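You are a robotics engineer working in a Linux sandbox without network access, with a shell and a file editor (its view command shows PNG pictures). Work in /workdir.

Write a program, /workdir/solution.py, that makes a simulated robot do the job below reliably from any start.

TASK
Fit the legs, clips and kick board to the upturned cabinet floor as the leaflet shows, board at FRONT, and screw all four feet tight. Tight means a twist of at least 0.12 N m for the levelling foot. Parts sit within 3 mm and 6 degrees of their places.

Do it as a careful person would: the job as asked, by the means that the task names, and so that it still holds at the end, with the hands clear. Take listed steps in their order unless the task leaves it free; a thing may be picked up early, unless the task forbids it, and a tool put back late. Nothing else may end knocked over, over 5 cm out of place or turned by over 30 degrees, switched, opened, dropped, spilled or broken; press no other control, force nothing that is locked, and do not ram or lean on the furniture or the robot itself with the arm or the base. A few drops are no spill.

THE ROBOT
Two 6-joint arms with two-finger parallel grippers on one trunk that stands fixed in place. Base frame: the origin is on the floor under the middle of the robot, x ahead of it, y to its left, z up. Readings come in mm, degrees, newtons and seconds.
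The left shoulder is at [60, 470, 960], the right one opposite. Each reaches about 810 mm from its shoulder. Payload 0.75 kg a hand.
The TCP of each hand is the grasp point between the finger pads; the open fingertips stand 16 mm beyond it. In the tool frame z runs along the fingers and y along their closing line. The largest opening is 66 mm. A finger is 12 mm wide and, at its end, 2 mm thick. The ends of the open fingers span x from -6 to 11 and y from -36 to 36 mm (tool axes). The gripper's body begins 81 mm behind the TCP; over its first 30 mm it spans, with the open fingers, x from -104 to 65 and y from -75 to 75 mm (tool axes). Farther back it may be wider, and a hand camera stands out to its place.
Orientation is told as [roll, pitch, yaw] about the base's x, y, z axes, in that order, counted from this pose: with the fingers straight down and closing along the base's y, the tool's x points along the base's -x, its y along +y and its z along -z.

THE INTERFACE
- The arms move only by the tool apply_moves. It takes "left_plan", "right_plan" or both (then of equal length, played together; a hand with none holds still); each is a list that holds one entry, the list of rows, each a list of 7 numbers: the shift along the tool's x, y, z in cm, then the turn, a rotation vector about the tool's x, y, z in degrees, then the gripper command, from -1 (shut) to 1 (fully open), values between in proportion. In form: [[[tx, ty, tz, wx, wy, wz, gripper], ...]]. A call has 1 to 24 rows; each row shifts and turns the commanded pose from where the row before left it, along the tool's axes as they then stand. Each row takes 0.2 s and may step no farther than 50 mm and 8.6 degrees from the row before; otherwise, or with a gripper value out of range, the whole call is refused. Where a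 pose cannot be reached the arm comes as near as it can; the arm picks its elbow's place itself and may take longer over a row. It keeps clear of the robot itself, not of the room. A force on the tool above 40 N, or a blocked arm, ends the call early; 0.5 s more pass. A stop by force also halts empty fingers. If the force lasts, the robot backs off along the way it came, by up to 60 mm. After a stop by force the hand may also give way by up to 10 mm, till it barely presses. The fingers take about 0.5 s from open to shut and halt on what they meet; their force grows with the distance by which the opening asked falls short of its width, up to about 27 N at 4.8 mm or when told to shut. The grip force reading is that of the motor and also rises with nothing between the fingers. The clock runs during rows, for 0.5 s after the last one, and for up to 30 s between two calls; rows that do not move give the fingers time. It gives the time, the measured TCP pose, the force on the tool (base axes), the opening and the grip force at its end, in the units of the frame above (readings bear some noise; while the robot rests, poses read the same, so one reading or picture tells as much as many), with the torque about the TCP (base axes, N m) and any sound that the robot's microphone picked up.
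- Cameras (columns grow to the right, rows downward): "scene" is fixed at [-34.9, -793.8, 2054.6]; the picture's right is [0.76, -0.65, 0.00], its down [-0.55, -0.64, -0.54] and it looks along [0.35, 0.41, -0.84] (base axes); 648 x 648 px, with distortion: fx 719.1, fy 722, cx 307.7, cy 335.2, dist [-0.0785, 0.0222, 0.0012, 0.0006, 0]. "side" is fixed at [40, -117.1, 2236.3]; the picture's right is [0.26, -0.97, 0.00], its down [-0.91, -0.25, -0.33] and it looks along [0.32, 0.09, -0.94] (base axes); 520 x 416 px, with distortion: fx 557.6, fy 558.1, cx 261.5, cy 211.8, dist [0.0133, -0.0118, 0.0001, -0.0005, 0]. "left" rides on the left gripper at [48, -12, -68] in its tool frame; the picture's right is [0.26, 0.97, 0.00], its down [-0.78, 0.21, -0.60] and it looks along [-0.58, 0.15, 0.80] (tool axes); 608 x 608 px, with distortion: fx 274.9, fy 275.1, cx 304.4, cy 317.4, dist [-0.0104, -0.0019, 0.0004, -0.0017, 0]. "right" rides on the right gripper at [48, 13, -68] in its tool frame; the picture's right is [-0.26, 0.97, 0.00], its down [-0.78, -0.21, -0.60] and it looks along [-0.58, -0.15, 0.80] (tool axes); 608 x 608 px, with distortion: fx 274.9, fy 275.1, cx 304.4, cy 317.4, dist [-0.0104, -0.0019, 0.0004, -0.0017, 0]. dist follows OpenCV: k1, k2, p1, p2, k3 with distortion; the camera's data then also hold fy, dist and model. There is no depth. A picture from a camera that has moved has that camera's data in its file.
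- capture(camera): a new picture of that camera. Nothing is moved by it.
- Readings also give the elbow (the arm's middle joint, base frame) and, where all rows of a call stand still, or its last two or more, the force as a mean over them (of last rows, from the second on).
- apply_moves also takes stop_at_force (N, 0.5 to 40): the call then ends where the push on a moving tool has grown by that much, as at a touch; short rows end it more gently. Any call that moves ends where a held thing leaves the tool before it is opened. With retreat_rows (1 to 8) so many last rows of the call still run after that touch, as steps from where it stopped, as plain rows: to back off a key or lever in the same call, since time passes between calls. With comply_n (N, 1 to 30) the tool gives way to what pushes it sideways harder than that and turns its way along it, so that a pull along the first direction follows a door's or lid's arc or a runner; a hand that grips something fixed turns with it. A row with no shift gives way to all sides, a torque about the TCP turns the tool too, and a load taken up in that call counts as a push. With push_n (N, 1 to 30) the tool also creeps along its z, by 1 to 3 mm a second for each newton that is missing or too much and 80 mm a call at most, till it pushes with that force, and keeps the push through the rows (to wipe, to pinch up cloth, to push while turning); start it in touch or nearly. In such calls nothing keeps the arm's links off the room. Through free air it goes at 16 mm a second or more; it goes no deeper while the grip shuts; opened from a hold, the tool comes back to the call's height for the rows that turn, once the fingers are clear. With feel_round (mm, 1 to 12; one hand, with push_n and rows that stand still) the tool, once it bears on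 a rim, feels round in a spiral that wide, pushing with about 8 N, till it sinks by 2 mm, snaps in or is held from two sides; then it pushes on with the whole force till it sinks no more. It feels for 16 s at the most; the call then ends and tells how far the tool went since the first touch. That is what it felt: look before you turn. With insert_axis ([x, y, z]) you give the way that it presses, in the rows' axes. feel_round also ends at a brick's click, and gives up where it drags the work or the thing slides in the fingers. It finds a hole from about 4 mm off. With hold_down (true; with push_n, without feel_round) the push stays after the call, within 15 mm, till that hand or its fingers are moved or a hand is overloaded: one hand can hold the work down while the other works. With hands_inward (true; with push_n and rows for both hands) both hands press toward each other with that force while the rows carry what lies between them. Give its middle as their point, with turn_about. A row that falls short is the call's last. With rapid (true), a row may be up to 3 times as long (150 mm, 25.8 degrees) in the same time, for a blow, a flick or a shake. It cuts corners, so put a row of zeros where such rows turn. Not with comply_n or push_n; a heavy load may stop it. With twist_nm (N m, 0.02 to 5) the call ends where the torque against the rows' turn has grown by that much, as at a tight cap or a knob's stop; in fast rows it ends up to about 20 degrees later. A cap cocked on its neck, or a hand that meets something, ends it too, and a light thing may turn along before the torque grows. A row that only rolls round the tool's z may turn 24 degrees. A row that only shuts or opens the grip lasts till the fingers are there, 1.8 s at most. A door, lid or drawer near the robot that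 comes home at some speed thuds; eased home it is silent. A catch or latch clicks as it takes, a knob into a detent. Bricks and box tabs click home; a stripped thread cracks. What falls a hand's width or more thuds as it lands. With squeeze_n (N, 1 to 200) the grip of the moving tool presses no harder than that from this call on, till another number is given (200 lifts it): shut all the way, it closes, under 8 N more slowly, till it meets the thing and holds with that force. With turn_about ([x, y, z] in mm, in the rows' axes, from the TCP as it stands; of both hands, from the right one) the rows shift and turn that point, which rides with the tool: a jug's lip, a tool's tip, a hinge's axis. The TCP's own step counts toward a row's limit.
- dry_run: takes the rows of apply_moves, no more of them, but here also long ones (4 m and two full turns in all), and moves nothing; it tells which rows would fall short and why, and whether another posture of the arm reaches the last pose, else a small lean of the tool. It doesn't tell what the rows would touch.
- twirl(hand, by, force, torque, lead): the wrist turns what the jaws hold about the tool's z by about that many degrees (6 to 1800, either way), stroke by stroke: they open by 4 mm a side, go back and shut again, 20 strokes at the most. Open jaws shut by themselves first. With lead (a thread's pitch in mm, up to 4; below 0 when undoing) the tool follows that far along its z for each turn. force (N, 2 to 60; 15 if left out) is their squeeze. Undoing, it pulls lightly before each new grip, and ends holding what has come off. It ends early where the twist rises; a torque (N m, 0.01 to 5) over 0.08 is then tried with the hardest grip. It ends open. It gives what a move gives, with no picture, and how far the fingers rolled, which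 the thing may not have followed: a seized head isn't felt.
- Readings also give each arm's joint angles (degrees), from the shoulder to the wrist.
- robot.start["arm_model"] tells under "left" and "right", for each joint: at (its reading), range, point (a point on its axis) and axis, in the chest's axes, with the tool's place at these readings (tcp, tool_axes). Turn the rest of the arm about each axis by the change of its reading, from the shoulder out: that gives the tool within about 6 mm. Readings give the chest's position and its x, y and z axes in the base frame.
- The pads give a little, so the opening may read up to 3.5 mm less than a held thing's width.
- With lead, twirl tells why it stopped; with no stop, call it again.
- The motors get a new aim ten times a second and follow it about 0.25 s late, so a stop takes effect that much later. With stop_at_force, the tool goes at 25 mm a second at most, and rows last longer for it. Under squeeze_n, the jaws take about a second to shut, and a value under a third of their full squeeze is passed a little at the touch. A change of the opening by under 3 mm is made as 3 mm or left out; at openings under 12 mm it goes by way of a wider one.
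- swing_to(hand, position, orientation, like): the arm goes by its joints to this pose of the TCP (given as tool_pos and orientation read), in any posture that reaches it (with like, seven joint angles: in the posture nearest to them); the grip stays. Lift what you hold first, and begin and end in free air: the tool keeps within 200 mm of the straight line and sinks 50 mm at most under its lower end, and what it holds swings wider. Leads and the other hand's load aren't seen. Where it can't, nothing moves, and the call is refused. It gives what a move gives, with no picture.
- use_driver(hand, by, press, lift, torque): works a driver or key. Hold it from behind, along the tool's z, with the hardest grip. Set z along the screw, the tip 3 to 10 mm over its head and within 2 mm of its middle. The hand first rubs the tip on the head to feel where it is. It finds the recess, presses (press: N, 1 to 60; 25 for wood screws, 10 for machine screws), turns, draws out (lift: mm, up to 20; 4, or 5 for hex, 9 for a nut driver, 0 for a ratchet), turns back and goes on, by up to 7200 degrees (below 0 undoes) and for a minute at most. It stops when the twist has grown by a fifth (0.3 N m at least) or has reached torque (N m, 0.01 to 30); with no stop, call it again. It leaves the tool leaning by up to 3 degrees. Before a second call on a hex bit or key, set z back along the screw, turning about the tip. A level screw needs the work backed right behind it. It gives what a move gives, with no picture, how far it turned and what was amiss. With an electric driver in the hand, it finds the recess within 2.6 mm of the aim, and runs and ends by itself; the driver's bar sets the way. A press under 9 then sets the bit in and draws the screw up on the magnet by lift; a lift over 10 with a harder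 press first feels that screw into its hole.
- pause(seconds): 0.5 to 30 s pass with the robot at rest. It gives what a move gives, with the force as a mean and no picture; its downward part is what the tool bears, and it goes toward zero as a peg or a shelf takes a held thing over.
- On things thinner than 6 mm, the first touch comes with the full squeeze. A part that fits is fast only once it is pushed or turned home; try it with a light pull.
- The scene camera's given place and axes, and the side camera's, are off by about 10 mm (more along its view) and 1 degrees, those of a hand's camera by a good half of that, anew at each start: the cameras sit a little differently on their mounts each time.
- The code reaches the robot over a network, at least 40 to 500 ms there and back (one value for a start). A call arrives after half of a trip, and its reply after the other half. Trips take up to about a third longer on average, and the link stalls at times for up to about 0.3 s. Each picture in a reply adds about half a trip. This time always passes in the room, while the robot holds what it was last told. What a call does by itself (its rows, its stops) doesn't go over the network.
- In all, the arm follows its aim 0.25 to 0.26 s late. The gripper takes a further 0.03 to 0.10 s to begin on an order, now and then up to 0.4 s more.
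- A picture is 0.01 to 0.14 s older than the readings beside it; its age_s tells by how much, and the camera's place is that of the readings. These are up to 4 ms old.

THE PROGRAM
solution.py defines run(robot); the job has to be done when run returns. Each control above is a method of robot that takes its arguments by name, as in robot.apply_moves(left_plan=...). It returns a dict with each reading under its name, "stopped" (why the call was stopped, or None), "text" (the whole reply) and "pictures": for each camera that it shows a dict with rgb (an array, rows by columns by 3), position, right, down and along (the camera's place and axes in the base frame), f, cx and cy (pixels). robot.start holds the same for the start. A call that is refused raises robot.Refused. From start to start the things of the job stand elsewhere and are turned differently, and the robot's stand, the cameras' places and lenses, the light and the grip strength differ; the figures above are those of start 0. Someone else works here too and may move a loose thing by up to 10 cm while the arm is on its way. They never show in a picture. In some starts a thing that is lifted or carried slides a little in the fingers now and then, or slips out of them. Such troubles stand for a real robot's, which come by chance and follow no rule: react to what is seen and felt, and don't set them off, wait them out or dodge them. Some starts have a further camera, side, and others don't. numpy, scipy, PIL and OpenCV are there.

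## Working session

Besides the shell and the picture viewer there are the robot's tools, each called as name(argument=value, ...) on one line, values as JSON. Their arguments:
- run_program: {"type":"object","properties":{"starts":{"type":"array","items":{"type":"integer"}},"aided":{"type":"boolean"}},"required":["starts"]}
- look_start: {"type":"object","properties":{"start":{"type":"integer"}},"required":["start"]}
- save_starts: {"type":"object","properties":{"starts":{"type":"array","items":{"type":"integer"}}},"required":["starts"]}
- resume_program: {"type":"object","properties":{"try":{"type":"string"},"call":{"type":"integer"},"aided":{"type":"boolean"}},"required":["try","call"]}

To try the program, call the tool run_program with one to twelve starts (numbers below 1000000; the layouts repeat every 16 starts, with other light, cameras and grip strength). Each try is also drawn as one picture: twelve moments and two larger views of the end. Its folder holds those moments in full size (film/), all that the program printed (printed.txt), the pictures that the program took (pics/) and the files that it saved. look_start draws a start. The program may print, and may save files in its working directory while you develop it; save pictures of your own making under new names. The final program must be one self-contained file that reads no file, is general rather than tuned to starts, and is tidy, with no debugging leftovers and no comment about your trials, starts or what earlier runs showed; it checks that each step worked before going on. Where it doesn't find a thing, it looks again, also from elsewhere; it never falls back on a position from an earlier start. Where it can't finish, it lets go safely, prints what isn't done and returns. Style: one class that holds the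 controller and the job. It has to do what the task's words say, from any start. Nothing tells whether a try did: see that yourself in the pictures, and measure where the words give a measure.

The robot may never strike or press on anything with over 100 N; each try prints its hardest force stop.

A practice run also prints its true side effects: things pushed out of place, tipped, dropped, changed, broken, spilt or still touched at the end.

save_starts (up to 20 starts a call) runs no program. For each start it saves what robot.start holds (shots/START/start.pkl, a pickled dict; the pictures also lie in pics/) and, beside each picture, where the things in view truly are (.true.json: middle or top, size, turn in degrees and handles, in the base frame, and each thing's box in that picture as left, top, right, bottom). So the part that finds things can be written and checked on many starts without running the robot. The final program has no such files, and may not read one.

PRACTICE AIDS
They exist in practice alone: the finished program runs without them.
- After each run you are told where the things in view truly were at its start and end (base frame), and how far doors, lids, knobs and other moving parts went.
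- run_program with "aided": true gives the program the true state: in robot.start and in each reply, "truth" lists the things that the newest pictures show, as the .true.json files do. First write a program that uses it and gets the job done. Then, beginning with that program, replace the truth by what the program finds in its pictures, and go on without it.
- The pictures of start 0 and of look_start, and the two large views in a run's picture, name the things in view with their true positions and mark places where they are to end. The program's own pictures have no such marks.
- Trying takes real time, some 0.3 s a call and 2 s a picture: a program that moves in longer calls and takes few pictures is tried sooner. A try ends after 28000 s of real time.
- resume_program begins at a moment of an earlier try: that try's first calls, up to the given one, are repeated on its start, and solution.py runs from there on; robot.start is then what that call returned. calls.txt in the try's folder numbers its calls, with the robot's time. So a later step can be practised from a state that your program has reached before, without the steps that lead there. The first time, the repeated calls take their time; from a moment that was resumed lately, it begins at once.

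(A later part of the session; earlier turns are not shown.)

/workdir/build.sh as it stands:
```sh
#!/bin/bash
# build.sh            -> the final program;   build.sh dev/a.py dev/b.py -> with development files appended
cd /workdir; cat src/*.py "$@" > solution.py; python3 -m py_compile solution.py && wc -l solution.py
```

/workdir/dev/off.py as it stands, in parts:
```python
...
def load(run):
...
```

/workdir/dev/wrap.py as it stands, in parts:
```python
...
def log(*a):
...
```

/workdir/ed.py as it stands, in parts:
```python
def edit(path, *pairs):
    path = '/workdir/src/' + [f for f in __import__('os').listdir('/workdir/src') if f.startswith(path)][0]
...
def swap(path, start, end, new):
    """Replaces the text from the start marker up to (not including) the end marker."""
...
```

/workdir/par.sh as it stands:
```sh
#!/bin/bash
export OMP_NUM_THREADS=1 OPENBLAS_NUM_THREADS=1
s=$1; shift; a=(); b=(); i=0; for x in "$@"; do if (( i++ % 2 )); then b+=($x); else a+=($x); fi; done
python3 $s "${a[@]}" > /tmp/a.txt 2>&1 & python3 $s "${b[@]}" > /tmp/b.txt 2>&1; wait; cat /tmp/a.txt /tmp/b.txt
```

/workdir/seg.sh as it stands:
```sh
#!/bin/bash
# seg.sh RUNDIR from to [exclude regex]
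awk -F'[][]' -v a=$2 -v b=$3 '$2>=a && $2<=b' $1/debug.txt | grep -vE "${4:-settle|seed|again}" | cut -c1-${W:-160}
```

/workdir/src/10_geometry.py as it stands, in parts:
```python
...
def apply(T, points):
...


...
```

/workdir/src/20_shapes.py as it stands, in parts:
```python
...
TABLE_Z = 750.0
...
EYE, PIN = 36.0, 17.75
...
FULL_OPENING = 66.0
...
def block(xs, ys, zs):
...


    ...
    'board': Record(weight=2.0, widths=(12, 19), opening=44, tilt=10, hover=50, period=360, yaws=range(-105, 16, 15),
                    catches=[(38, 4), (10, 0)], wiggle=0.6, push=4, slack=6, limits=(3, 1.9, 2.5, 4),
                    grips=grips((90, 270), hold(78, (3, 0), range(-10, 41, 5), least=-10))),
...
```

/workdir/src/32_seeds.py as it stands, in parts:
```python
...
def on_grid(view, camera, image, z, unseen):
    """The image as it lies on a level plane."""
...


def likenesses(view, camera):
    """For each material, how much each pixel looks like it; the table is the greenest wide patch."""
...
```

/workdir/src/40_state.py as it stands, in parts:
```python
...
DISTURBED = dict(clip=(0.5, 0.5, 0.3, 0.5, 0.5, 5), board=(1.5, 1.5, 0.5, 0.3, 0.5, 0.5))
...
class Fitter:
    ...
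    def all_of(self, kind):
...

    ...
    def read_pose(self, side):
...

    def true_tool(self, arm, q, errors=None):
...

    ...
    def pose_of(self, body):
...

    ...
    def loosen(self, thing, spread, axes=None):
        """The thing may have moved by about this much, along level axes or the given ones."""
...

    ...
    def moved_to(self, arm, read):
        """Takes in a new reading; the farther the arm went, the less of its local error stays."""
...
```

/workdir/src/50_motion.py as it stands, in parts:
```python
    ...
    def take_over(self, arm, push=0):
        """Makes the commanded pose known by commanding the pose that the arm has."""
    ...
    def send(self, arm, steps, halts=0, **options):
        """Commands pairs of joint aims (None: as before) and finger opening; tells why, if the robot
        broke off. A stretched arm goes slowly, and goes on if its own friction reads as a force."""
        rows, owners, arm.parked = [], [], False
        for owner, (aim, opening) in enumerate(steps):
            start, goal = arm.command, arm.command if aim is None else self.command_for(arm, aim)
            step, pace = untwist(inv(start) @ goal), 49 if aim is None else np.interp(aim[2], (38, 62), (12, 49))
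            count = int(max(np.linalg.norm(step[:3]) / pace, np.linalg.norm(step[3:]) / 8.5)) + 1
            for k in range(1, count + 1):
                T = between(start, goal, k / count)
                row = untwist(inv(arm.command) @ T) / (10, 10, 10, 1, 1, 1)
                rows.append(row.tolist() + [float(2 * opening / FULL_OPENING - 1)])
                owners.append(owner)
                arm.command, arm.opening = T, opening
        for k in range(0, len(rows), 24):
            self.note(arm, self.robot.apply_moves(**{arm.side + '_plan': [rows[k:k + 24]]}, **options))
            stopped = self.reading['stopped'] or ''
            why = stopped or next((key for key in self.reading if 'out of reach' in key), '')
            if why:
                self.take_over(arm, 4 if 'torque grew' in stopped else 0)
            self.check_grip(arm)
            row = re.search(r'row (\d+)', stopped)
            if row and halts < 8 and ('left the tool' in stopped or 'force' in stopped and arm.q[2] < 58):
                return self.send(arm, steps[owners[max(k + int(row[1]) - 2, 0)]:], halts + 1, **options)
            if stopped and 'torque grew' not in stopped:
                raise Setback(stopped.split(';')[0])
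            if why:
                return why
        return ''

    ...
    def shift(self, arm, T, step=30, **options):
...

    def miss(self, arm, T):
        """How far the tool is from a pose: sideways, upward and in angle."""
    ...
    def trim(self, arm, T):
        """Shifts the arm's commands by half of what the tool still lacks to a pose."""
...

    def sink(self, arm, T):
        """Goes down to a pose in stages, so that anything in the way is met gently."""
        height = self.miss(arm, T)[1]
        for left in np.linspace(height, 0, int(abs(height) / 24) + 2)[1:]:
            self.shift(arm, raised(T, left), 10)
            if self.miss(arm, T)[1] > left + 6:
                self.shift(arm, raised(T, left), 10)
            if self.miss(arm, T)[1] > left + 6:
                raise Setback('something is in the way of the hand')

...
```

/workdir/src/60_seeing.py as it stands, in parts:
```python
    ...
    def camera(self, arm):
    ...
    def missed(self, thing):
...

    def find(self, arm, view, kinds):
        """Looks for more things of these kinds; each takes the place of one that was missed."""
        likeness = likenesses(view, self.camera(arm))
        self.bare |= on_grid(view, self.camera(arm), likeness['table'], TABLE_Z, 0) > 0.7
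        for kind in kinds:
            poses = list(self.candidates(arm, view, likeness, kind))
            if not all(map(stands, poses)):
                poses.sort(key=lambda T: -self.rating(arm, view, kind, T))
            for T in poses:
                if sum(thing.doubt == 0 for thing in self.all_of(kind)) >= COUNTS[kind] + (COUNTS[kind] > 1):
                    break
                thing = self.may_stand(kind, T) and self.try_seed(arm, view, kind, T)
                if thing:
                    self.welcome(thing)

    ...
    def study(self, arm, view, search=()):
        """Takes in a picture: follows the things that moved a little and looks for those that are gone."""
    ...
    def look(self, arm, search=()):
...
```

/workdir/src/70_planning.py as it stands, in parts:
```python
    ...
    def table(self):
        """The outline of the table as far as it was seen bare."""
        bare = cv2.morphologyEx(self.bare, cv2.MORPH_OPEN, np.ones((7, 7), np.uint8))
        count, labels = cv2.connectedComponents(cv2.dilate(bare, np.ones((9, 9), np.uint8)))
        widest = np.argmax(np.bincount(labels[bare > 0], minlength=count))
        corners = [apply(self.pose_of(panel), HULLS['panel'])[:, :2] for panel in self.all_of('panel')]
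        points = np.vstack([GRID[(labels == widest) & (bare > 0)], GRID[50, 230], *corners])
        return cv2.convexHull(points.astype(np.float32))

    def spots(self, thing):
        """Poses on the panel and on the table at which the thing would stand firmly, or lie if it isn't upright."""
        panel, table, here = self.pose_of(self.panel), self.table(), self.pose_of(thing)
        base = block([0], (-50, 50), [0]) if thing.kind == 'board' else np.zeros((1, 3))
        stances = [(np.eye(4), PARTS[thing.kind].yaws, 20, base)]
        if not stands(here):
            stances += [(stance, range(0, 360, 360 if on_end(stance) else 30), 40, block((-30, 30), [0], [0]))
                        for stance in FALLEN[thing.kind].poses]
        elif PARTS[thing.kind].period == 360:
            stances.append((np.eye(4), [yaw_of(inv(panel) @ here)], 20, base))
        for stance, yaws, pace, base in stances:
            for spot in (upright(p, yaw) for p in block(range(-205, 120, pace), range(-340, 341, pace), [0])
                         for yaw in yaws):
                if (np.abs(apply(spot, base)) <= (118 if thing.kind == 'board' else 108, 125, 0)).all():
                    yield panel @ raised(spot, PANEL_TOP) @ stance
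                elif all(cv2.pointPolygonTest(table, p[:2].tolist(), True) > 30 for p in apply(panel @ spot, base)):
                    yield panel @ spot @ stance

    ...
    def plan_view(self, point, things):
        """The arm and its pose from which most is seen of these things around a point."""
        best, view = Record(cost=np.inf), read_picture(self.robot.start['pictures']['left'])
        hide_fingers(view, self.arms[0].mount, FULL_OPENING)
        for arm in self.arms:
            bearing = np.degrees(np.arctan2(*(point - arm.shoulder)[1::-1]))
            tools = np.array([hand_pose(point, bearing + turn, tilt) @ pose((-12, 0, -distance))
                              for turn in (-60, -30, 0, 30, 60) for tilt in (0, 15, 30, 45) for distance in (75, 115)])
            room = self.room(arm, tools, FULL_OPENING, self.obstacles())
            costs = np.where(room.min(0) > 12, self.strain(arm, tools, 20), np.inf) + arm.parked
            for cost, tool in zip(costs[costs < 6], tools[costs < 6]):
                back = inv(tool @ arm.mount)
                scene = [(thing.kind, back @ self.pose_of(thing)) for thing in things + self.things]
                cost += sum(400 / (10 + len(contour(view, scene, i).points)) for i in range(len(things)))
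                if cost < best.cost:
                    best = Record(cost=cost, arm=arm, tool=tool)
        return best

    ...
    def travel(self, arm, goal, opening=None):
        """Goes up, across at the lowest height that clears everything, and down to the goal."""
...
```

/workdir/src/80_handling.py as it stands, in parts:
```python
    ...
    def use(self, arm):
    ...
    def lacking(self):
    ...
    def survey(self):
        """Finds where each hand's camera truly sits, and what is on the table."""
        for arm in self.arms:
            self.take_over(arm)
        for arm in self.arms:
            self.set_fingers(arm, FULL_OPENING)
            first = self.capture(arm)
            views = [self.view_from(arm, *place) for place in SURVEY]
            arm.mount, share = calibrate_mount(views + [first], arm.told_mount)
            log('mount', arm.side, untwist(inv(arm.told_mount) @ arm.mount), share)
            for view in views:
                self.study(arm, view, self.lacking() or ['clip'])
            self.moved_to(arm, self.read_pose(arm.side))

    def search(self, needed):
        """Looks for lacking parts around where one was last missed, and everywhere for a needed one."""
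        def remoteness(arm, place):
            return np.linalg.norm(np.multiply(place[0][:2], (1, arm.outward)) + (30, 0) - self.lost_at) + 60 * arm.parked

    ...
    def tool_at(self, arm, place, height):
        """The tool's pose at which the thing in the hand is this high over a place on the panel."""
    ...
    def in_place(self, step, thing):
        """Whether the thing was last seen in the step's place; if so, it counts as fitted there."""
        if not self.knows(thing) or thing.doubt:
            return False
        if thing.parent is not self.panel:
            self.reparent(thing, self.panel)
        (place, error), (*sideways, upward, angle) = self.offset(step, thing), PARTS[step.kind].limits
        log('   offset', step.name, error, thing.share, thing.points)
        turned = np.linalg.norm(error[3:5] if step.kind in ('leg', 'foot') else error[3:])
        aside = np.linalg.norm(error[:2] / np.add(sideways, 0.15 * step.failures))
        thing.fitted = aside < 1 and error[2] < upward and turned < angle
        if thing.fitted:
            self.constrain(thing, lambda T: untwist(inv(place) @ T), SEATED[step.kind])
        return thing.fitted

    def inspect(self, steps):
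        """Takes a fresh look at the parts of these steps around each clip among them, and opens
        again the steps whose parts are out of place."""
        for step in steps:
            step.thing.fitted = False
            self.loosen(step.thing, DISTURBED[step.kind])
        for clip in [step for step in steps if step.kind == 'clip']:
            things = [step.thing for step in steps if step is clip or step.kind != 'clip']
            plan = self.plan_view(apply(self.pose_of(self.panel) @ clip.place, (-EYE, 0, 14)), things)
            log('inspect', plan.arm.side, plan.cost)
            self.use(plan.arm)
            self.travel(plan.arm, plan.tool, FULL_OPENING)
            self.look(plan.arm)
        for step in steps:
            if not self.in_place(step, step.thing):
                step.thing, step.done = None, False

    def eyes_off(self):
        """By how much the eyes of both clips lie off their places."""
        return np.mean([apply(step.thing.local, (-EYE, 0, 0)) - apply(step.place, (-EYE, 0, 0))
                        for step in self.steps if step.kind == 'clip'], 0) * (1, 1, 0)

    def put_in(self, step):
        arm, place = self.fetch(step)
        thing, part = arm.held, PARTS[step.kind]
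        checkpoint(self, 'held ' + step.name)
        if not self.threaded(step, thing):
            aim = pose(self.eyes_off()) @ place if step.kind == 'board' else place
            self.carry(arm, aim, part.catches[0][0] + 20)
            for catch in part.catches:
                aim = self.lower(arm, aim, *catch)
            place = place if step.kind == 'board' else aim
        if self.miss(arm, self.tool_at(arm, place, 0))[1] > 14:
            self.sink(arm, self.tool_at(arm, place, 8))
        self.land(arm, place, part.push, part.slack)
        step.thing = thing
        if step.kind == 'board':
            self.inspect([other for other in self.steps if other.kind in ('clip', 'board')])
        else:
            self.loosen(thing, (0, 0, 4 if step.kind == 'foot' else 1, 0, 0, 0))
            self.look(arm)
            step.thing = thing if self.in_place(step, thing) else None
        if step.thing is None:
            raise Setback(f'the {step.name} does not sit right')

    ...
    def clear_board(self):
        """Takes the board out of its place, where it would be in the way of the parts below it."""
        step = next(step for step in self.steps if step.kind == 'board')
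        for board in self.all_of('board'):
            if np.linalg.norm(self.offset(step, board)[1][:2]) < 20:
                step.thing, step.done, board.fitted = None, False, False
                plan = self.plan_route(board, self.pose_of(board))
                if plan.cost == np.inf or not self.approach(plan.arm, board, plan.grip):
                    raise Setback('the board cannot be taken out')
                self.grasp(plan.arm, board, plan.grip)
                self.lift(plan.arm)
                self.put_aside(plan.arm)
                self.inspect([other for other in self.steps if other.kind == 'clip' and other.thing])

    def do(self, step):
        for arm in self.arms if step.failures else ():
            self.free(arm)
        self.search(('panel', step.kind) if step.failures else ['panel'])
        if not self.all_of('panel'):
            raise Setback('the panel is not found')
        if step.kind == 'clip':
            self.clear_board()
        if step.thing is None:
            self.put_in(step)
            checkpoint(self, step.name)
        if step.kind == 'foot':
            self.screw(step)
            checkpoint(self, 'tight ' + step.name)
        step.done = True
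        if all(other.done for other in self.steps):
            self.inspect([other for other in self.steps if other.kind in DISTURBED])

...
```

```bash
cd /workdir && for s in 54 56 57 60 63; do grep -E '!!' runs/023_start$s/debug.txt | grep -v "torque grew" | cut -c1-130; echo; done; python3 - <<'EOF'
import pickle, numpy as np
L=pickle.load(open('/workdir/runs/023_start60/log.pkl','rb'))
for n in range(232,262):
    e=L[n]; r=e.get('reply',{})
    if 'left_tool_pos' in r: print(n,e['name'],len(e['args'].get('left_plan',[[]])[0]),r['left_tool_pos'],np.round(r['left_joint angles']),r['left_force'],(r.get('stopped') or '')[:50])
EOF
grep -n "JOINT_" src/10_geometry.py
```

```text
[228] !! stopped: stopped in row 18 (left hand): the force on the tool passed its limit at 40 N (the readings are from after the s
[230] !! stopped: stopped in row 3 (left hand): the force on the tool passed its limit at 40 N (the readings are from after the st

[255] !! stopped: stopped in row 19 (left hand): the force on the tool passed its limit at 40 N (the readings are from after the s

[235] !! stopped: stopped in row 6 (left hand): the force on the tool passed its limit at 40 N (the readings are from after the st
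[237] !! stopped: stopped in row 2 (left hand): the force on the tool passed its limit at 40 N (the readings are from after the st
[244] !! stopped: stopped in row 8 (left hand): the force on the tool passed its limit at 40 N (the readings are from after the st
[246] !! stopped: stopped in row 4 (left hand): the force on the tool passed its limit at 40 N (the readings are from after the st

[237] !! stopped: stopped in row 24 (left hand): the force on the tool passed its limit at 40 N (the readings are from after the s
[239] !! stopped: stopped in row 9 (left hand): the force on the tool passed its limit at 40 N (the readings are from after the st
[241] !! stopped: stopped in row 7 (left hand): the force on the tool passed its limit at 40 N (the readings are from after the st
[243] !! stopped: stopped in row 4 (left hand): the force on the tool passed its limit at 40 N (the readings are from after the st
[245] !! stopped: stopped in row 5 (left hand): the force on the tool passed its limit at 40 N (the readings are from after the st
[247] !! stopped: stopped in row 7 (left hand): the force on the tool passed its limit at 40 N (the readings are from after the st
[249] !! stopped: stopped in row 3 (left hand): the force on the tool passed its limit at 40 N (the readings are from after the st

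[252] !! stopped: stopped in row 23 (left hand): the force on the tool passed its limit at 40 N (the readings are from after the s

233 apply_moves 6 [531.6, 198.7, 834.2] [29. 52.  0. 50.  4. 84. 21.] [-20.8, 10.6, -2.9] 
234 apply_moves 3 [532.6, 198.2, 837.6] [29. 52.  0. 49.  4. 85. 21.] [-18.5, 9.9, -2.5] 
235 apply_moves 5 [531.6, 199.8, 844.7] [28. 52.  0. 48.  4. 87. 21.] [6.2, -3.6, -5.7] 
237 apply_moves 24 [493.1, 109.0, 962.9] [ 38.  50.   0.  29.   6. 101.  70.] [0.5, -1.7, 0.4] stopped in row 24 (left hand): the force on the to
238 swing_to 0 [492.7, 109.8, 956.2] [ 38.  50.   0.  30.   5. 100.  70.] [-12.5, 10.3, -11.0] 
239 apply_moves 24 [470.4, 65.7, 964.0] [42. 50.  0. 29.  6. 97. 94.] [-11.7, 8.9, -3.9] stopped in row 9 (left hand): the force on the too
240 swing_to 0 [470.4, 66.3, 965.0] [42. 50.  0. 29.  6. 97. 93.] [-17.6, 15.7, -11.7] 
241 apply_moves 20 [452.1, 37.4, 964.8] [ 46.  49.   0.  30.   6.  94. 110.] [-12.6, 13.3, -6.2] stopped in row 7 (left hand): the force on the too
242 swing_to 0 [452.3, 37.9, 968.2] [ 46.  49.   0.  30.   6.  94. 109.] [-16.4, 18.0, -11.2] 
243 apply_moves 16 [443.2, 27.2, 962.7] [ 47.  49.   0.  32.   6.  92. 115.] [-15.6, 16.7, -8.3] stopped in row 4 (left hand): the force on the too
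244 swing_to 0 [443.0, 27.4, 964.9] [ 47.  49.   0.  32.   6.  92. 115.] [2.5, -3.5, -1.3] 
245 apply_moves 15 [435.0, 14.9, 961.8] [ 48.  49.   0.  32.   6.  91. 122.] [4.2, -6.7, 2.0] stopped in row 5 (left hand): the force on the too
246 swing_to 0 [434.4, 15.7, 958.8] [ 48.  49.   0.  33.   6.  91. 122.] [1.7, -1.5, -3.5] 
247 apply_moves 13 [421.1, -1.0, 959.3] [ 50.  48.   0.  35.   7.  88. 131.] [2.5, -2.1, 1.0] stopped in row 7 (left hand): the force on the too
248 swing_to 0 [420.4, 0.1, 956.6] [ 50.  48.   0.  35.   7.  88. 131.] [-13.2, 16.3, -11.9] 
249 apply_moves 8 [421.6, -1.3, 942.1] [ 50.  48.   0.  39.   7.  84. 130.] [-15.6, 19.1, -7.0] stopped in row 3 (left hand): the force on the too
250 swing_to 0 [421.4, -0.7, 942.5] [ 50.  48.   0.  39.   7.  84. 130.] [-16.0, 18.4, -10.2] 
251 apply_moves 6 [423.5, -2.5, 903.7] [ 50.  48.   0.  46.   7.  77. 129.] [3.5, -4.2, -4.3] 
253 apply_moves 4 [417.5, -0.8, 884.7] [ 51.  47.   0.  50.   7.  73. 129.] [18.0, -22.4, -1.5] 
255 apply_moves 8 [417.1, -1.4, 885.9] [ 51.  47.   0.  51.   7.  73. 129.] [15.9, -18.6, -0.7] 
256 apply_moves 7 [418.2, -2.5, 891.7] [ 51.  47.   0.  49.   7.  74. 129.] [-14.4, 17.7, -8.3] 
257 apply_moves 7 [417.7, -3.1, 873.8] [ 51.  48.   0.  51.   7.  71. 129.] [-6.0, 7.2, -1.4] 
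258 apply_moves 4 [422.8, -2.8, 865.0] [ 50.  49.   0.  51.   7.  70. 129.] [0.3, 0.6, -3.0] 
260 apply_moves 6 [424.1, -3.0, 864.1] [ 50.  50.   0.  50.   7.  71. 128.] [-0.8, 0.5, -3.1] 
261 apply_moves 7 [422.5, -4.7, 859.1] [ 50.  50.   0.  50.   7.  70. 129.] [10.6, -14.4, -0.9] 
118:JOINT_LOW = np.array([-120, -60, 30, -125, 6, -168])
119:JOINT_HIGH = np.array([120, 68, 165, 125, 120, 168])
120:JOINT_EASE = np.array([5, 2.5, 10, 5, 5, 5])
```

```bash
cd /workdir && W=170 ./seg.sh runs/023_start55 650 680 'seed|again' ; echo; W=170 ./seg.sh runs/023_start65 150 172 'again'
```

```text
[650]    settle [ 0.55 -0.73  0.32] [ 0.92  0.55  1.37  0.44 -0.14 -0.02]
[651]    pressed [ 1.88 -7.73  0.56] [-16.8, -22.9, -0.5]
[652]    pressed [ 0.7  -0.33  0.35] [1.7, 3.1, 6.0]
[656]   look 656 right 0.7s pa0:0.97/73 re2:0.81/145 cl3:0.80/30 le5:0.97/38 le6:0.52/21 fo9:0.93/73 fo11:0.85/91
[656]    offset front left foot [ 0.31  0.47 -1.08 -0.1   0.1   0.01] 0.85 91
[656] CHECKPOINT front_left_foot call 656 time 1636.1
[656] strokes left 7.31 30 140 tilt 20.0
[659]   look 659 left 0.8s pa0:0.89/109 bo1:0.80/50 re2:0.78/176 cl3:0.87/67 le5:0.91/32 fo9:1.00/85 fo11:0.98/85
[659]    settle [ 1.77 -7.23  0.66] [0. 0. 0. 0. 0. 0.]
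[661] SETBACK something is in the way of the hand
[663] strokes left 7.33 30 140 tilt 20.0
[665]   look 665 left 0.8s pa0:0.92/123 bo1:0.76/55 re2:0.79/210 cl3:0.89/66 le5:0.93/30 fo9:0.99/74 fo11:0.95/85
[665]    settle [1.11 0.57 0.24] [0. 0. 0. 0. 0. 0.]
[668]   look 668 left 0.8s pa0:0.87/60 bo1:0.78/59 re2:0.76/152 cl3:0.75/71 le5:0.94/32 le6:0.43/21 fo9:0.94/106 fo11:0.96/82
[668]    settle [ 0.12 -0.17  0.4 ] [0. 0. 0. 0. 0. 0.]
[669]    width 51.0 7.9
[670]    stroke 140.06 [ 0.23 -1.6   0.2 ] 51.0 [-2.3, 1.6, 0.2] [-0.16, -0.32, 0.14]
[673]   look 673 left 2.2s pa0:0.86/57 bo1:0.76/55 re2:0.89/158 cl3:0.75/71 le5:0.96/25 le6:0.48/23 fo9:0.92/106 fo11:0.92/76
[673]    foot 140.06 [-58.23 104.83  90.15] 0.38 0.92 0 0.0
[673]    settle [ 2.95 -7.3   0.63] [-0.12 -1.42  1.5  -0.22 -0.23  0.05]
[674]    settle [ 0.59 -0.43  0.12] [-0.12 -1.42  1.5  -0.22 -0.23  0.05]
[675]    width 50.7 7.1
[676]    stroke 140.02 [ 0.96 -0.39  0.33] 50.7 [-12.4, 6.7, -0.2] [-0.17, -0.37, 0.18]
[679]   look 679 left 1.0s pa0:0.86/63 bo1:0.78/60 re2:0.89/160 cl3:0.86/72 le5:0.92/38 fo9:0.88/116 fo11:0.95/80
[679]    foot 280.07 [-58.1  104.7   89.09] 0.45 0.95 0 0.0
[679]    settle [1.74 1.2  0.14] [-0.64 -0.98  0.77 -0.14 -0.2  -0.01]
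[680]    settle [ 1.43 -2.5   0.06] [-0.64 -0.98  0.77 -0.14 -0.2  -0.01]

[153]   look 153 right 2.4s pa0:0.97/270 bo3:0.93/54 re4:0.76/50 le6:0.87/31 le8:0.96/23 le9:0.33/36 le10:0.94/66
[153]    offset front right leg [ 0.5   0.9  -0.35  0.82 -0.37 -0.28] 0.94 66
[153] CHECKPOINT front_right_leg call 153 time 357.7
[153] plan front right clip [629.84 376.71 750.  ] left 5.95 tilt 30.0 z 20.91 None
[156]   look 156 left 4.0s bo3:0.88/57 re4:0.73/77 cl5:0.00/110?
[156] SETBACK a clip is not where it was
[158] search ['clip']
[160]     seed clip [563. 380.] 0.9 156
[160]     seed clip [518.47 -19.03] 0.0 0
[160]   look 160 left 2.7s pa0:0.98/152 cl2:0.97/40 bo3:1.00/49 re4:0.95/61 le5:0.98/47 cl12:0.90/156
[160] plan front right clip [561.33 379.82 750.  ] left 6.1 tilt 30.0 z 20.91 None
[162]     seed clip [518.22 -19.06] 0.0 0
[162]   look 162 left 2.5s bo3:0.92/79 re4:0.95/80 cl12:0.90/185
[162]    approach [-0.44 -0.16  0.   -0.03  0.02  0.04] 6.23
[162]    settle [4.58 1.76 0.55] [0. 0. 0. 0. 0. 0.]
[163]    settle [0.41 0.29 0.11] [0. 0. 0. 0. 0. 0.]
[166]   look 166 left 1.3s bo3:0.59/66 re4:0.73/52 cl12:0.90/174
[166]    settle [0.9  3.8  0.57] [0. 0. 0. 0. 0. 0.]
[167]    settle [ 0.55 -0.59  0.26] [0. 0. 0. 0. 0. 0.]
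[168]    width 39.5 32.8
[170]   look 170 left 1.4s bo3:0.79/63 cl12H:0.83/121
[170]        in hand [   9.4     0.18   18.04  -52.22 -142.24   14.05]
[170]    like 2.33
[170] CHECKPOINT held_front_right_clip call 170 time 402.1
[172]   look 172 left 1.1s pa0:0.96/137 fo1:0.96/25 le9:0.91/47 fo10:0.96/50 fo11:0.90/41 cl12H:0.86/101
[172]        in hand [   9.51    0.17   17.93  -52.22 -142.32   13.98]
```

```bash
cd /workdir && cat > /tmp/e.py <<'EOF'
from ed import *
edit('60', """    def find(self, arm, view, kinds):
        \"\"\"Looks for more things of these kinds; each takes the place of one that was missed.\"\"\"
        likeness = likenesses(view, self.camera(arm))
        self.bare |= on_grid(view, self.camera(arm), likeness['table'], TABLE_Z, 0) > 0.7
""", """    def map_table(self, view, camera):
        \"\"\"Notes where the table shows; gives how much each pixel looks like each material.\"\"\"
        likeness = likenesses(view, camera)
        self.bare |= on_grid(view, camera, likeness['table'], TABLE_Z, 0) > 0.7
        return likeness

    def find(self, arm, view, kinds):
        \"\"\"Looks for more things of these kinds; each takes the place of one that was missed.\"\"\"
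        likeness = self.map_table(view, self.camera(arm))
""")
edit('70', "GRID[50, 230]", "GRID[83, 233]",
"""        base = block([0], (-50, 50), [0]) if thing.kind == 'board' else np.zeros((1, 3))
""", """        base = dict(board=block([0], (-50, 50), [0]), clip=block((0, -20), [0], [0])).get(thing.kind, np.zeros((1, 3)))
""")
edit('80', """        for arm in self.arms:
            self.take_over(arm)
        for arm in self.arms:
""", """        for arm in self.arms:
            self.take_over(arm)
        surveyed = []
        for arm in self.arms:
""", """                self.study(arm, view, self.lacking() or ['clip'])
            self.moved_to(arm, self.read_pose(arm.side))
""", """                self.study(arm, view, self.lacking() or ['clip'])
                surveyed.append((arm, arm.q, view))
            self.moved_to(arm, self.read_pose(arm.side))
        self.bare[:] = 0
        for arm, q, view in surveyed:
            self.map_table(view, self.true_tool(arm, q) @ arm.mount)
""")
swap('80', "    def inspect(self, steps):", "    def eyes_off(self):", '''    def inspect(self):
        """Takes a fresh look at the clips and the board, and opens again the steps whose parts are
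        out of place; once a foot is on, the clips are held fast by it."""
        footed = any(step.thing for step in self.steps if step.kind == 'foot')
        steps = [step for step in self.steps
                 if step.thing and (step.kind == 'board' or step.kind == 'clip' and not footed)]
        for step in steps:
            step.thing.fitted = False
        for step in self.steps:
            if step.thing and step.kind in DISTURBED:
                self.loosen(step.thing, DISTURBED[step.kind])
        for clip in [step for step in self.steps if step.thing and step.kind == 'clip']:
            things = [clip.thing] + [step.thing for step in steps if step.kind == 'board']
            plan = self.plan_view(apply(self.pose_of(self.panel) @ clip.place, (-EYE, 0, 14)), things)
            log('inspect', plan.arm.side, plan.cost)
            self.use(plan.arm)
            self.travel(plan.arm, plan.tool, FULL_OPENING)
            self.look(plan.arm)
        for step in steps[::-1]:
            if not self.in_place(step, step.thing):
                step.thing, step.done = None, False

''')
edit('80', "self.inspect([other for other in self.steps if other.kind in ('clip', 'board')])", "self.inspect()",
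"self.inspect([other for other in self.steps if other.kind == 'clip' and other.thing])", "self.inspect()",
"self.inspect([other for other in self.steps if other.kind in DISTURBED])", "self.inspect()",
"""        thing.fitted = aside < 1 and error[2] < upward and turned < angle
""", """        pinned = step.kind == 'clip' and any(board.fitted for board in self.all_of('board'))
        thing.fitted = aside < 1 and error[2] < upward and turned < angle + 6 * pinned
""",
"""            place = place if step.kind == 'board' else aim
""", """            place = place if step.kind == 'board' else aim
        elif step.kind == 'board':
            self.guide(arm, self.tool_at(arm, place, 2))
""")
edit('50', "halts < 8", "halts < 20",
"""    def sink(self, arm, T):
""", """    def guide(self, arm, T):
        \"\"\"Brings the tool nearer to a pose without lifting it.\"\"\"
        for _ in range(4):
            self.shift(arm, T, 4)
            if self.miss(arm, T)[0] < 1:
                return
            self.trim(arm, T)

    def sink(self, arm, T):
""")
edit('20', "limits=(3, 1.9, 2.5, 4)", "limits=(3.4, 2.1, 2.5, 4)")
EOF
PYTHONPATH=/workdir python3 /tmp/e.py; cat ed.py; python3 - <<'EOF'
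import pickle, numpy as np
L=pickle.load(open('/workdir/runs/023_start55/log.pkl','rb'))
for n in range(657,669):
    e=L[n]; r=e.get('reply',{})
    if 'left_tool_pos' in r: print(n,e['name'],len(e['args'].get('left_plan',[[]])[0]),r['left_tool_pos'],np.round(r['left_joint angles'],1),r['left_force'],r['left_width'],(r.get('stopped') or '')[:50])
EOF
```

```text
def edit(path, *pairs):
    path = '/workdir/src/' + [f for f in __import__('os').listdir('/workdir/src') if f.startswith(path)][0]
    s = open(path).read()
    for a, b in zip(pairs[::2], pairs[1::2]):
        assert s.count(a) == 1, (path, s.count(a), a)
        s = s.replace(a, b)
    open(path, 'w').write(s)
def swap(path, start, end, new):
    """Replaces the text from the start marker up to (not including) the end marker."""
    path = '/workdir/src/' + [f for f in __import__('os').listdir('/workdir/src') if f.startswith(path)][0]
    s = open(path).read(); assert s.count(start) == 1, (s.count(start), start)
    i = s.index(start); j = s.index(end, i + 1) if end else len(s)
    open(path, 'w').write(s[:i] + new + s[j:])
657 apply_moves 0 [262.0, 456.8, 1035.8] [  4.5 -29.4   0.  122.2  -0.8  87.7   1.3] [-0.4, 0.3, 0.3] 66.0 
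658 apply_moves 19 [491.5, 89.3, 908.2] [ 48.4  47.1   0.   47.8 -20.7  81.9  77.2] [15.2, -16.8, 2.3] 66.0 
660 apply_moves 4 [492.2, 88.3, 894.4] [ 48.4  47.    0.   50.7 -20.9  78.4  78.8] [-12.6, 14.8, -1.9] 66.0 
661 apply_moves 3 [492.1, 87.9, 895.1] [ 48.4  47.    0.   50.6 -20.9  78.5  78.8] [-8.4, 9.8, -0.9] 66.0 
662 apply_moves 3 [492.2, 87.9, 895.1] [ 48.4  47.    0.   50.6 -20.9  78.5  78.8] [-7.8, 8.9, -0.5] 66.0 
663 apply_moves 3 [492.2, 88.2, 900.8] [ 48.4  46.7   0.   49.9 -20.8  79.4  78.5] [-10.2, 11.5, -3.9] 66.0 
664 apply_moves 8 [489.4, 90.9, 916.2] [ 48.4  45.6   0.   49.  -20.6  81.8  77.5] [9.9, -11.9, 3.5] 66.0 
666 apply_moves 4 [489.8, 90.7, 899.3] [ 48.4  46.6   0.   50.4 -20.8  79.9  78.3] [-7.6, 9.6, -3.2] 66.0 
667 apply_moves 4 [489.8, 90.0, 885.2] [ 48.4  47.3   0.   51.9 -20.9  77.9  79.1] [8.6, -9.0, 1.9] 66.0 
```

```bash
cd /workdir && cat > /tmp/e.py <<'EOF'
from ed import *
edit('80', """        pinned = step.kind == 'clip' and any(board.fitted for board in self.all_of('board'))
""", """        pinned = step.kind == 'clip' and any(other.thing for other in self.steps if other.kind == 'board')
""", "for step in steps[::-1]:", "for step in steps:")
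EOF
PYTHONPATH=/workdir python3 /tmp/e.py; sed -i 's/; f.bare\[:\]/; f.bare[:]/' dev/t7.py; time ./par.sh dev/t7.py $(seq 0 15) | cut -c1-330
```

```text
0 [559. -24.] 33s l:l60/9 |l:r40/2 |l:r45/2 |l:r35/2 |c:l10/12>(-165,20T,-30) r15/3 |c:l15/3 |b:l10/15>(-145,300T,-15) l20/6 |f:r20/12>(-165,-60T,0) l40/5 S:l55x70/12|f:r35/2 S:r40x80/9|f:r40/5 S:l25x140/8|f:r35/3 S:r5x140/7
2 [537.  -7.] 35s l:r40/7>(-25,0,60) l40/1 |l:r40/2 |l:r45/3 |l:r40/2 |c:l40/12 |c:l15/3 |b:l10/9 |f:r20/11>(-165,-100T,0) l35/4 S:l45x70/10|f:r30/2 S:r40x90/8|f:r45/6 S:l5x140/7|f:r25/2 S:r5x140/7
4 [524.  -3.] 46s l:r40/8>(-65,0,60) l35/1 |l:r40/2 |l:r45/2 |l:r40/2 |c:l15/12>(-85,0,0) r15/3 |c:l15/3 |b:l10/10 |f:r25/11>(15,-20,0) l35/3 S:l40x90/8|f:r30/2 S:r40x90/8|f:r40/4 S:l5x140/7|f:r55/18 S:r5x140/7
6 [534. -12.] 40s l:r40/8>(-85,20,60) l35/1 |l:r40/2 |l:r40/2 |l:r40/2 |c:l20/12>(-85,0,-30) r15/3 |c:l10/3 |b:l15/11 |f:r20/9>(-165,-20T,0) l35/3 S:l40x90/8|f:r35/2 S:r45x80/9|f:r35/4 S:l5x140/7|f:r20/1 S:r5x140/7
8 [559.   4.] 41s l:r40/9>(-45,20,0) l45/3 |l:r40/2 |l:r50/6 |l:r40/2 |c:l15/12>(-165,-20T,-30) r15/3 |c:l20/5 |b:l10/9 |f:r20/10>(-165,-100T,0) l40/4 S:l50x70/11|f:r35/3 S:r45x80/10|f:r30/9>(-165,20T,0) l20/1 S:l20x130/7|f:r50/13 S:r10x140/7
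10 [538.  47.] 26s l:l50/4 |l:r45/4 |l:r55/9 |l:r35/2 |c:l30/7 |c:l10/3 |b:l10/8 |f:r20/9>(-165,-60T,0) l30/2 S:l35x100/7|f:r40/4 S:r50x70/11|f:r25/9>(-165,-40T,0) l25/2 S:l5x140/7|f:r45/8 S:r20x120/8
12 [537. -12.] 31s l:r35/8>(-45,-20,60) l40/2 |l:r40/2 |l:r45/3 |l:r35/2 |c:l40/12 |c:l15/3 |b:l10/9 |f:r20/10>(-165,-100T,0) l40/4 S:l45x70/10|f:r30/1 S:r35x80/8|f:r45/6 S:l10x140/7|f:r35/3 S:r5x140/7
14 [591. -64.] 40s l:r40/19>(-105,100,0) lH55/12 |l:r40/3 |l:r45/2 |l:r35/1 |c:l25/16>(-165,20T,-60) r10/4 |c:l20/4 |b:l10/18>(-145,140T,-15) r25/5 |f:r20/15>(-165,40T,0) l50/9 S:l60x50/17|f:r40/4 S:r50x70/10|f:r35/4 S:l30x100/9|f:r40/5 S:r20x100/7
1 [577.  83.] 21s l:l35/1 |l:r60/13 |l:l55/6 |l:r35/1 |c:l30/6 |c:l10/2 |b:l10/7 |f:r20/9>(-165,-120T,0) l35/3 S:l45x90/8|f:r55/9 S:r65x50/20|f:r35/10>(-165,-20T,0) l20/1 S:l5x140/7|f:r45/6 S:r35x100/9
3 [567.  49.] 36s l:l40/2 |l:r45/6 |l:r40/8>(-65,-40,60) l35/1 |l:r40/2 |c:l35/10 |c:l10/2 |b:l10/8 |f:r20/9>(-165,-80T,0) l35/3 S:l40x80/8|f:r50/6 S:r55x50/14|f:r30/9>(-165,0T,0) l25/2 S:l5x140/7|f:r30/2 S:r30x120/8
5 [540.  33.] 27s l:l45/3 |l:r45/3 |l:r50/6 |l:r40/2 |c:l40/11 |c:l10/3 |b:l10/9 |f:r20/9>(-165,-40T,0) l30/2 S:l35x100/7|f:r40/4 S:r50x70/11|f:r45/8 S:l5x140/7|f:r35/3 S:r20x140/8
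7 [560.  -7.] 34s l:r35/8>(-65,20,60) l35/2 |l:r45/2 |l:r45/4 |l:r35/2 |c:l15/12>(-185,-20T,-37) r10/3 |c:l15/4 |b:l5/14>(-165,100T,-30) r20/3 |f:r20/10>(-165,-40T,0) l35/3 S:l45x80/9|f:r40/4 S:r50x60/12|f:r40/5 S:l10x140/7|f:r35/2 S:r20x80/7
9 [564. -10.] 28s l:l45/2 |l:r45/3 |l:r45/3 |l:r35/2 |c:l20/12>(-185,-20T,-17) r10/3 |c:l20/4 |b:l10/15>(-105,280T,-30) l20/6 |f:r25/10>(-165,-40T,0) l35/4 S:l45x80/9|f:r40/5 S:r50x60/12|f:r40/5 S:l10x140/7|f:r25/1 S:r20x80/7
11 [520.  -9.] 44s l:r40/7>(-25,20,60) l35/1 |l:r40/2 |l:r40/2 |l:r40/2 |c:l15/11>(-85,0,-30) r15/3 |c:l10/2 |b:l5/13 |f:r25/11>(15,-20,0) l35/3 S:l40x90/8|f:r30/2 S:r40x90/8|f:r40/4 S:l5x140/7|f:r35/4 S:r5x140/7
13 [514. -11.] 31s l:r40/7>(15,20,60) l40/1 |l:r35/2 |l:r40/2 |l:r40/2 |c:l40/11 |c:l10/2 |b:l5/11 |f:r25/11>(15,0,0) l30/3 S:l40x90/8|f:r25/1 S:r35x90/7|f:r40/5 S:l5x140/7|f:r45/5 S:r5x140/7
15 [494.  -3.] 39s l:r40/8>(-5,20,60) l35/1 |l:r40/1 |l:r40/1 |l:r40/2 |c:l15/11>(-85,-0,-24) r10/3 |c:l10/3 |b:l15/11>(-65,20,-90) r20/3 |f:r20/10>(-5,-0,0) l25/3 S:l30x110/6|f:r25/1 S:r35x90/7|f:r35/3 S:l5x140/6|f:r45/6 S:r5x140/7
real	4m52.431s
user	9m3.690s
sys	0m3.245s
```

```bash
cd /workdir && ./build.sh dev/rec.py dev/wrap.py && python3 -c "import ast;ast.parse(open('solution.py').read())" && cp -r src src_bak_024
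```

```text
2106 solution.py
```

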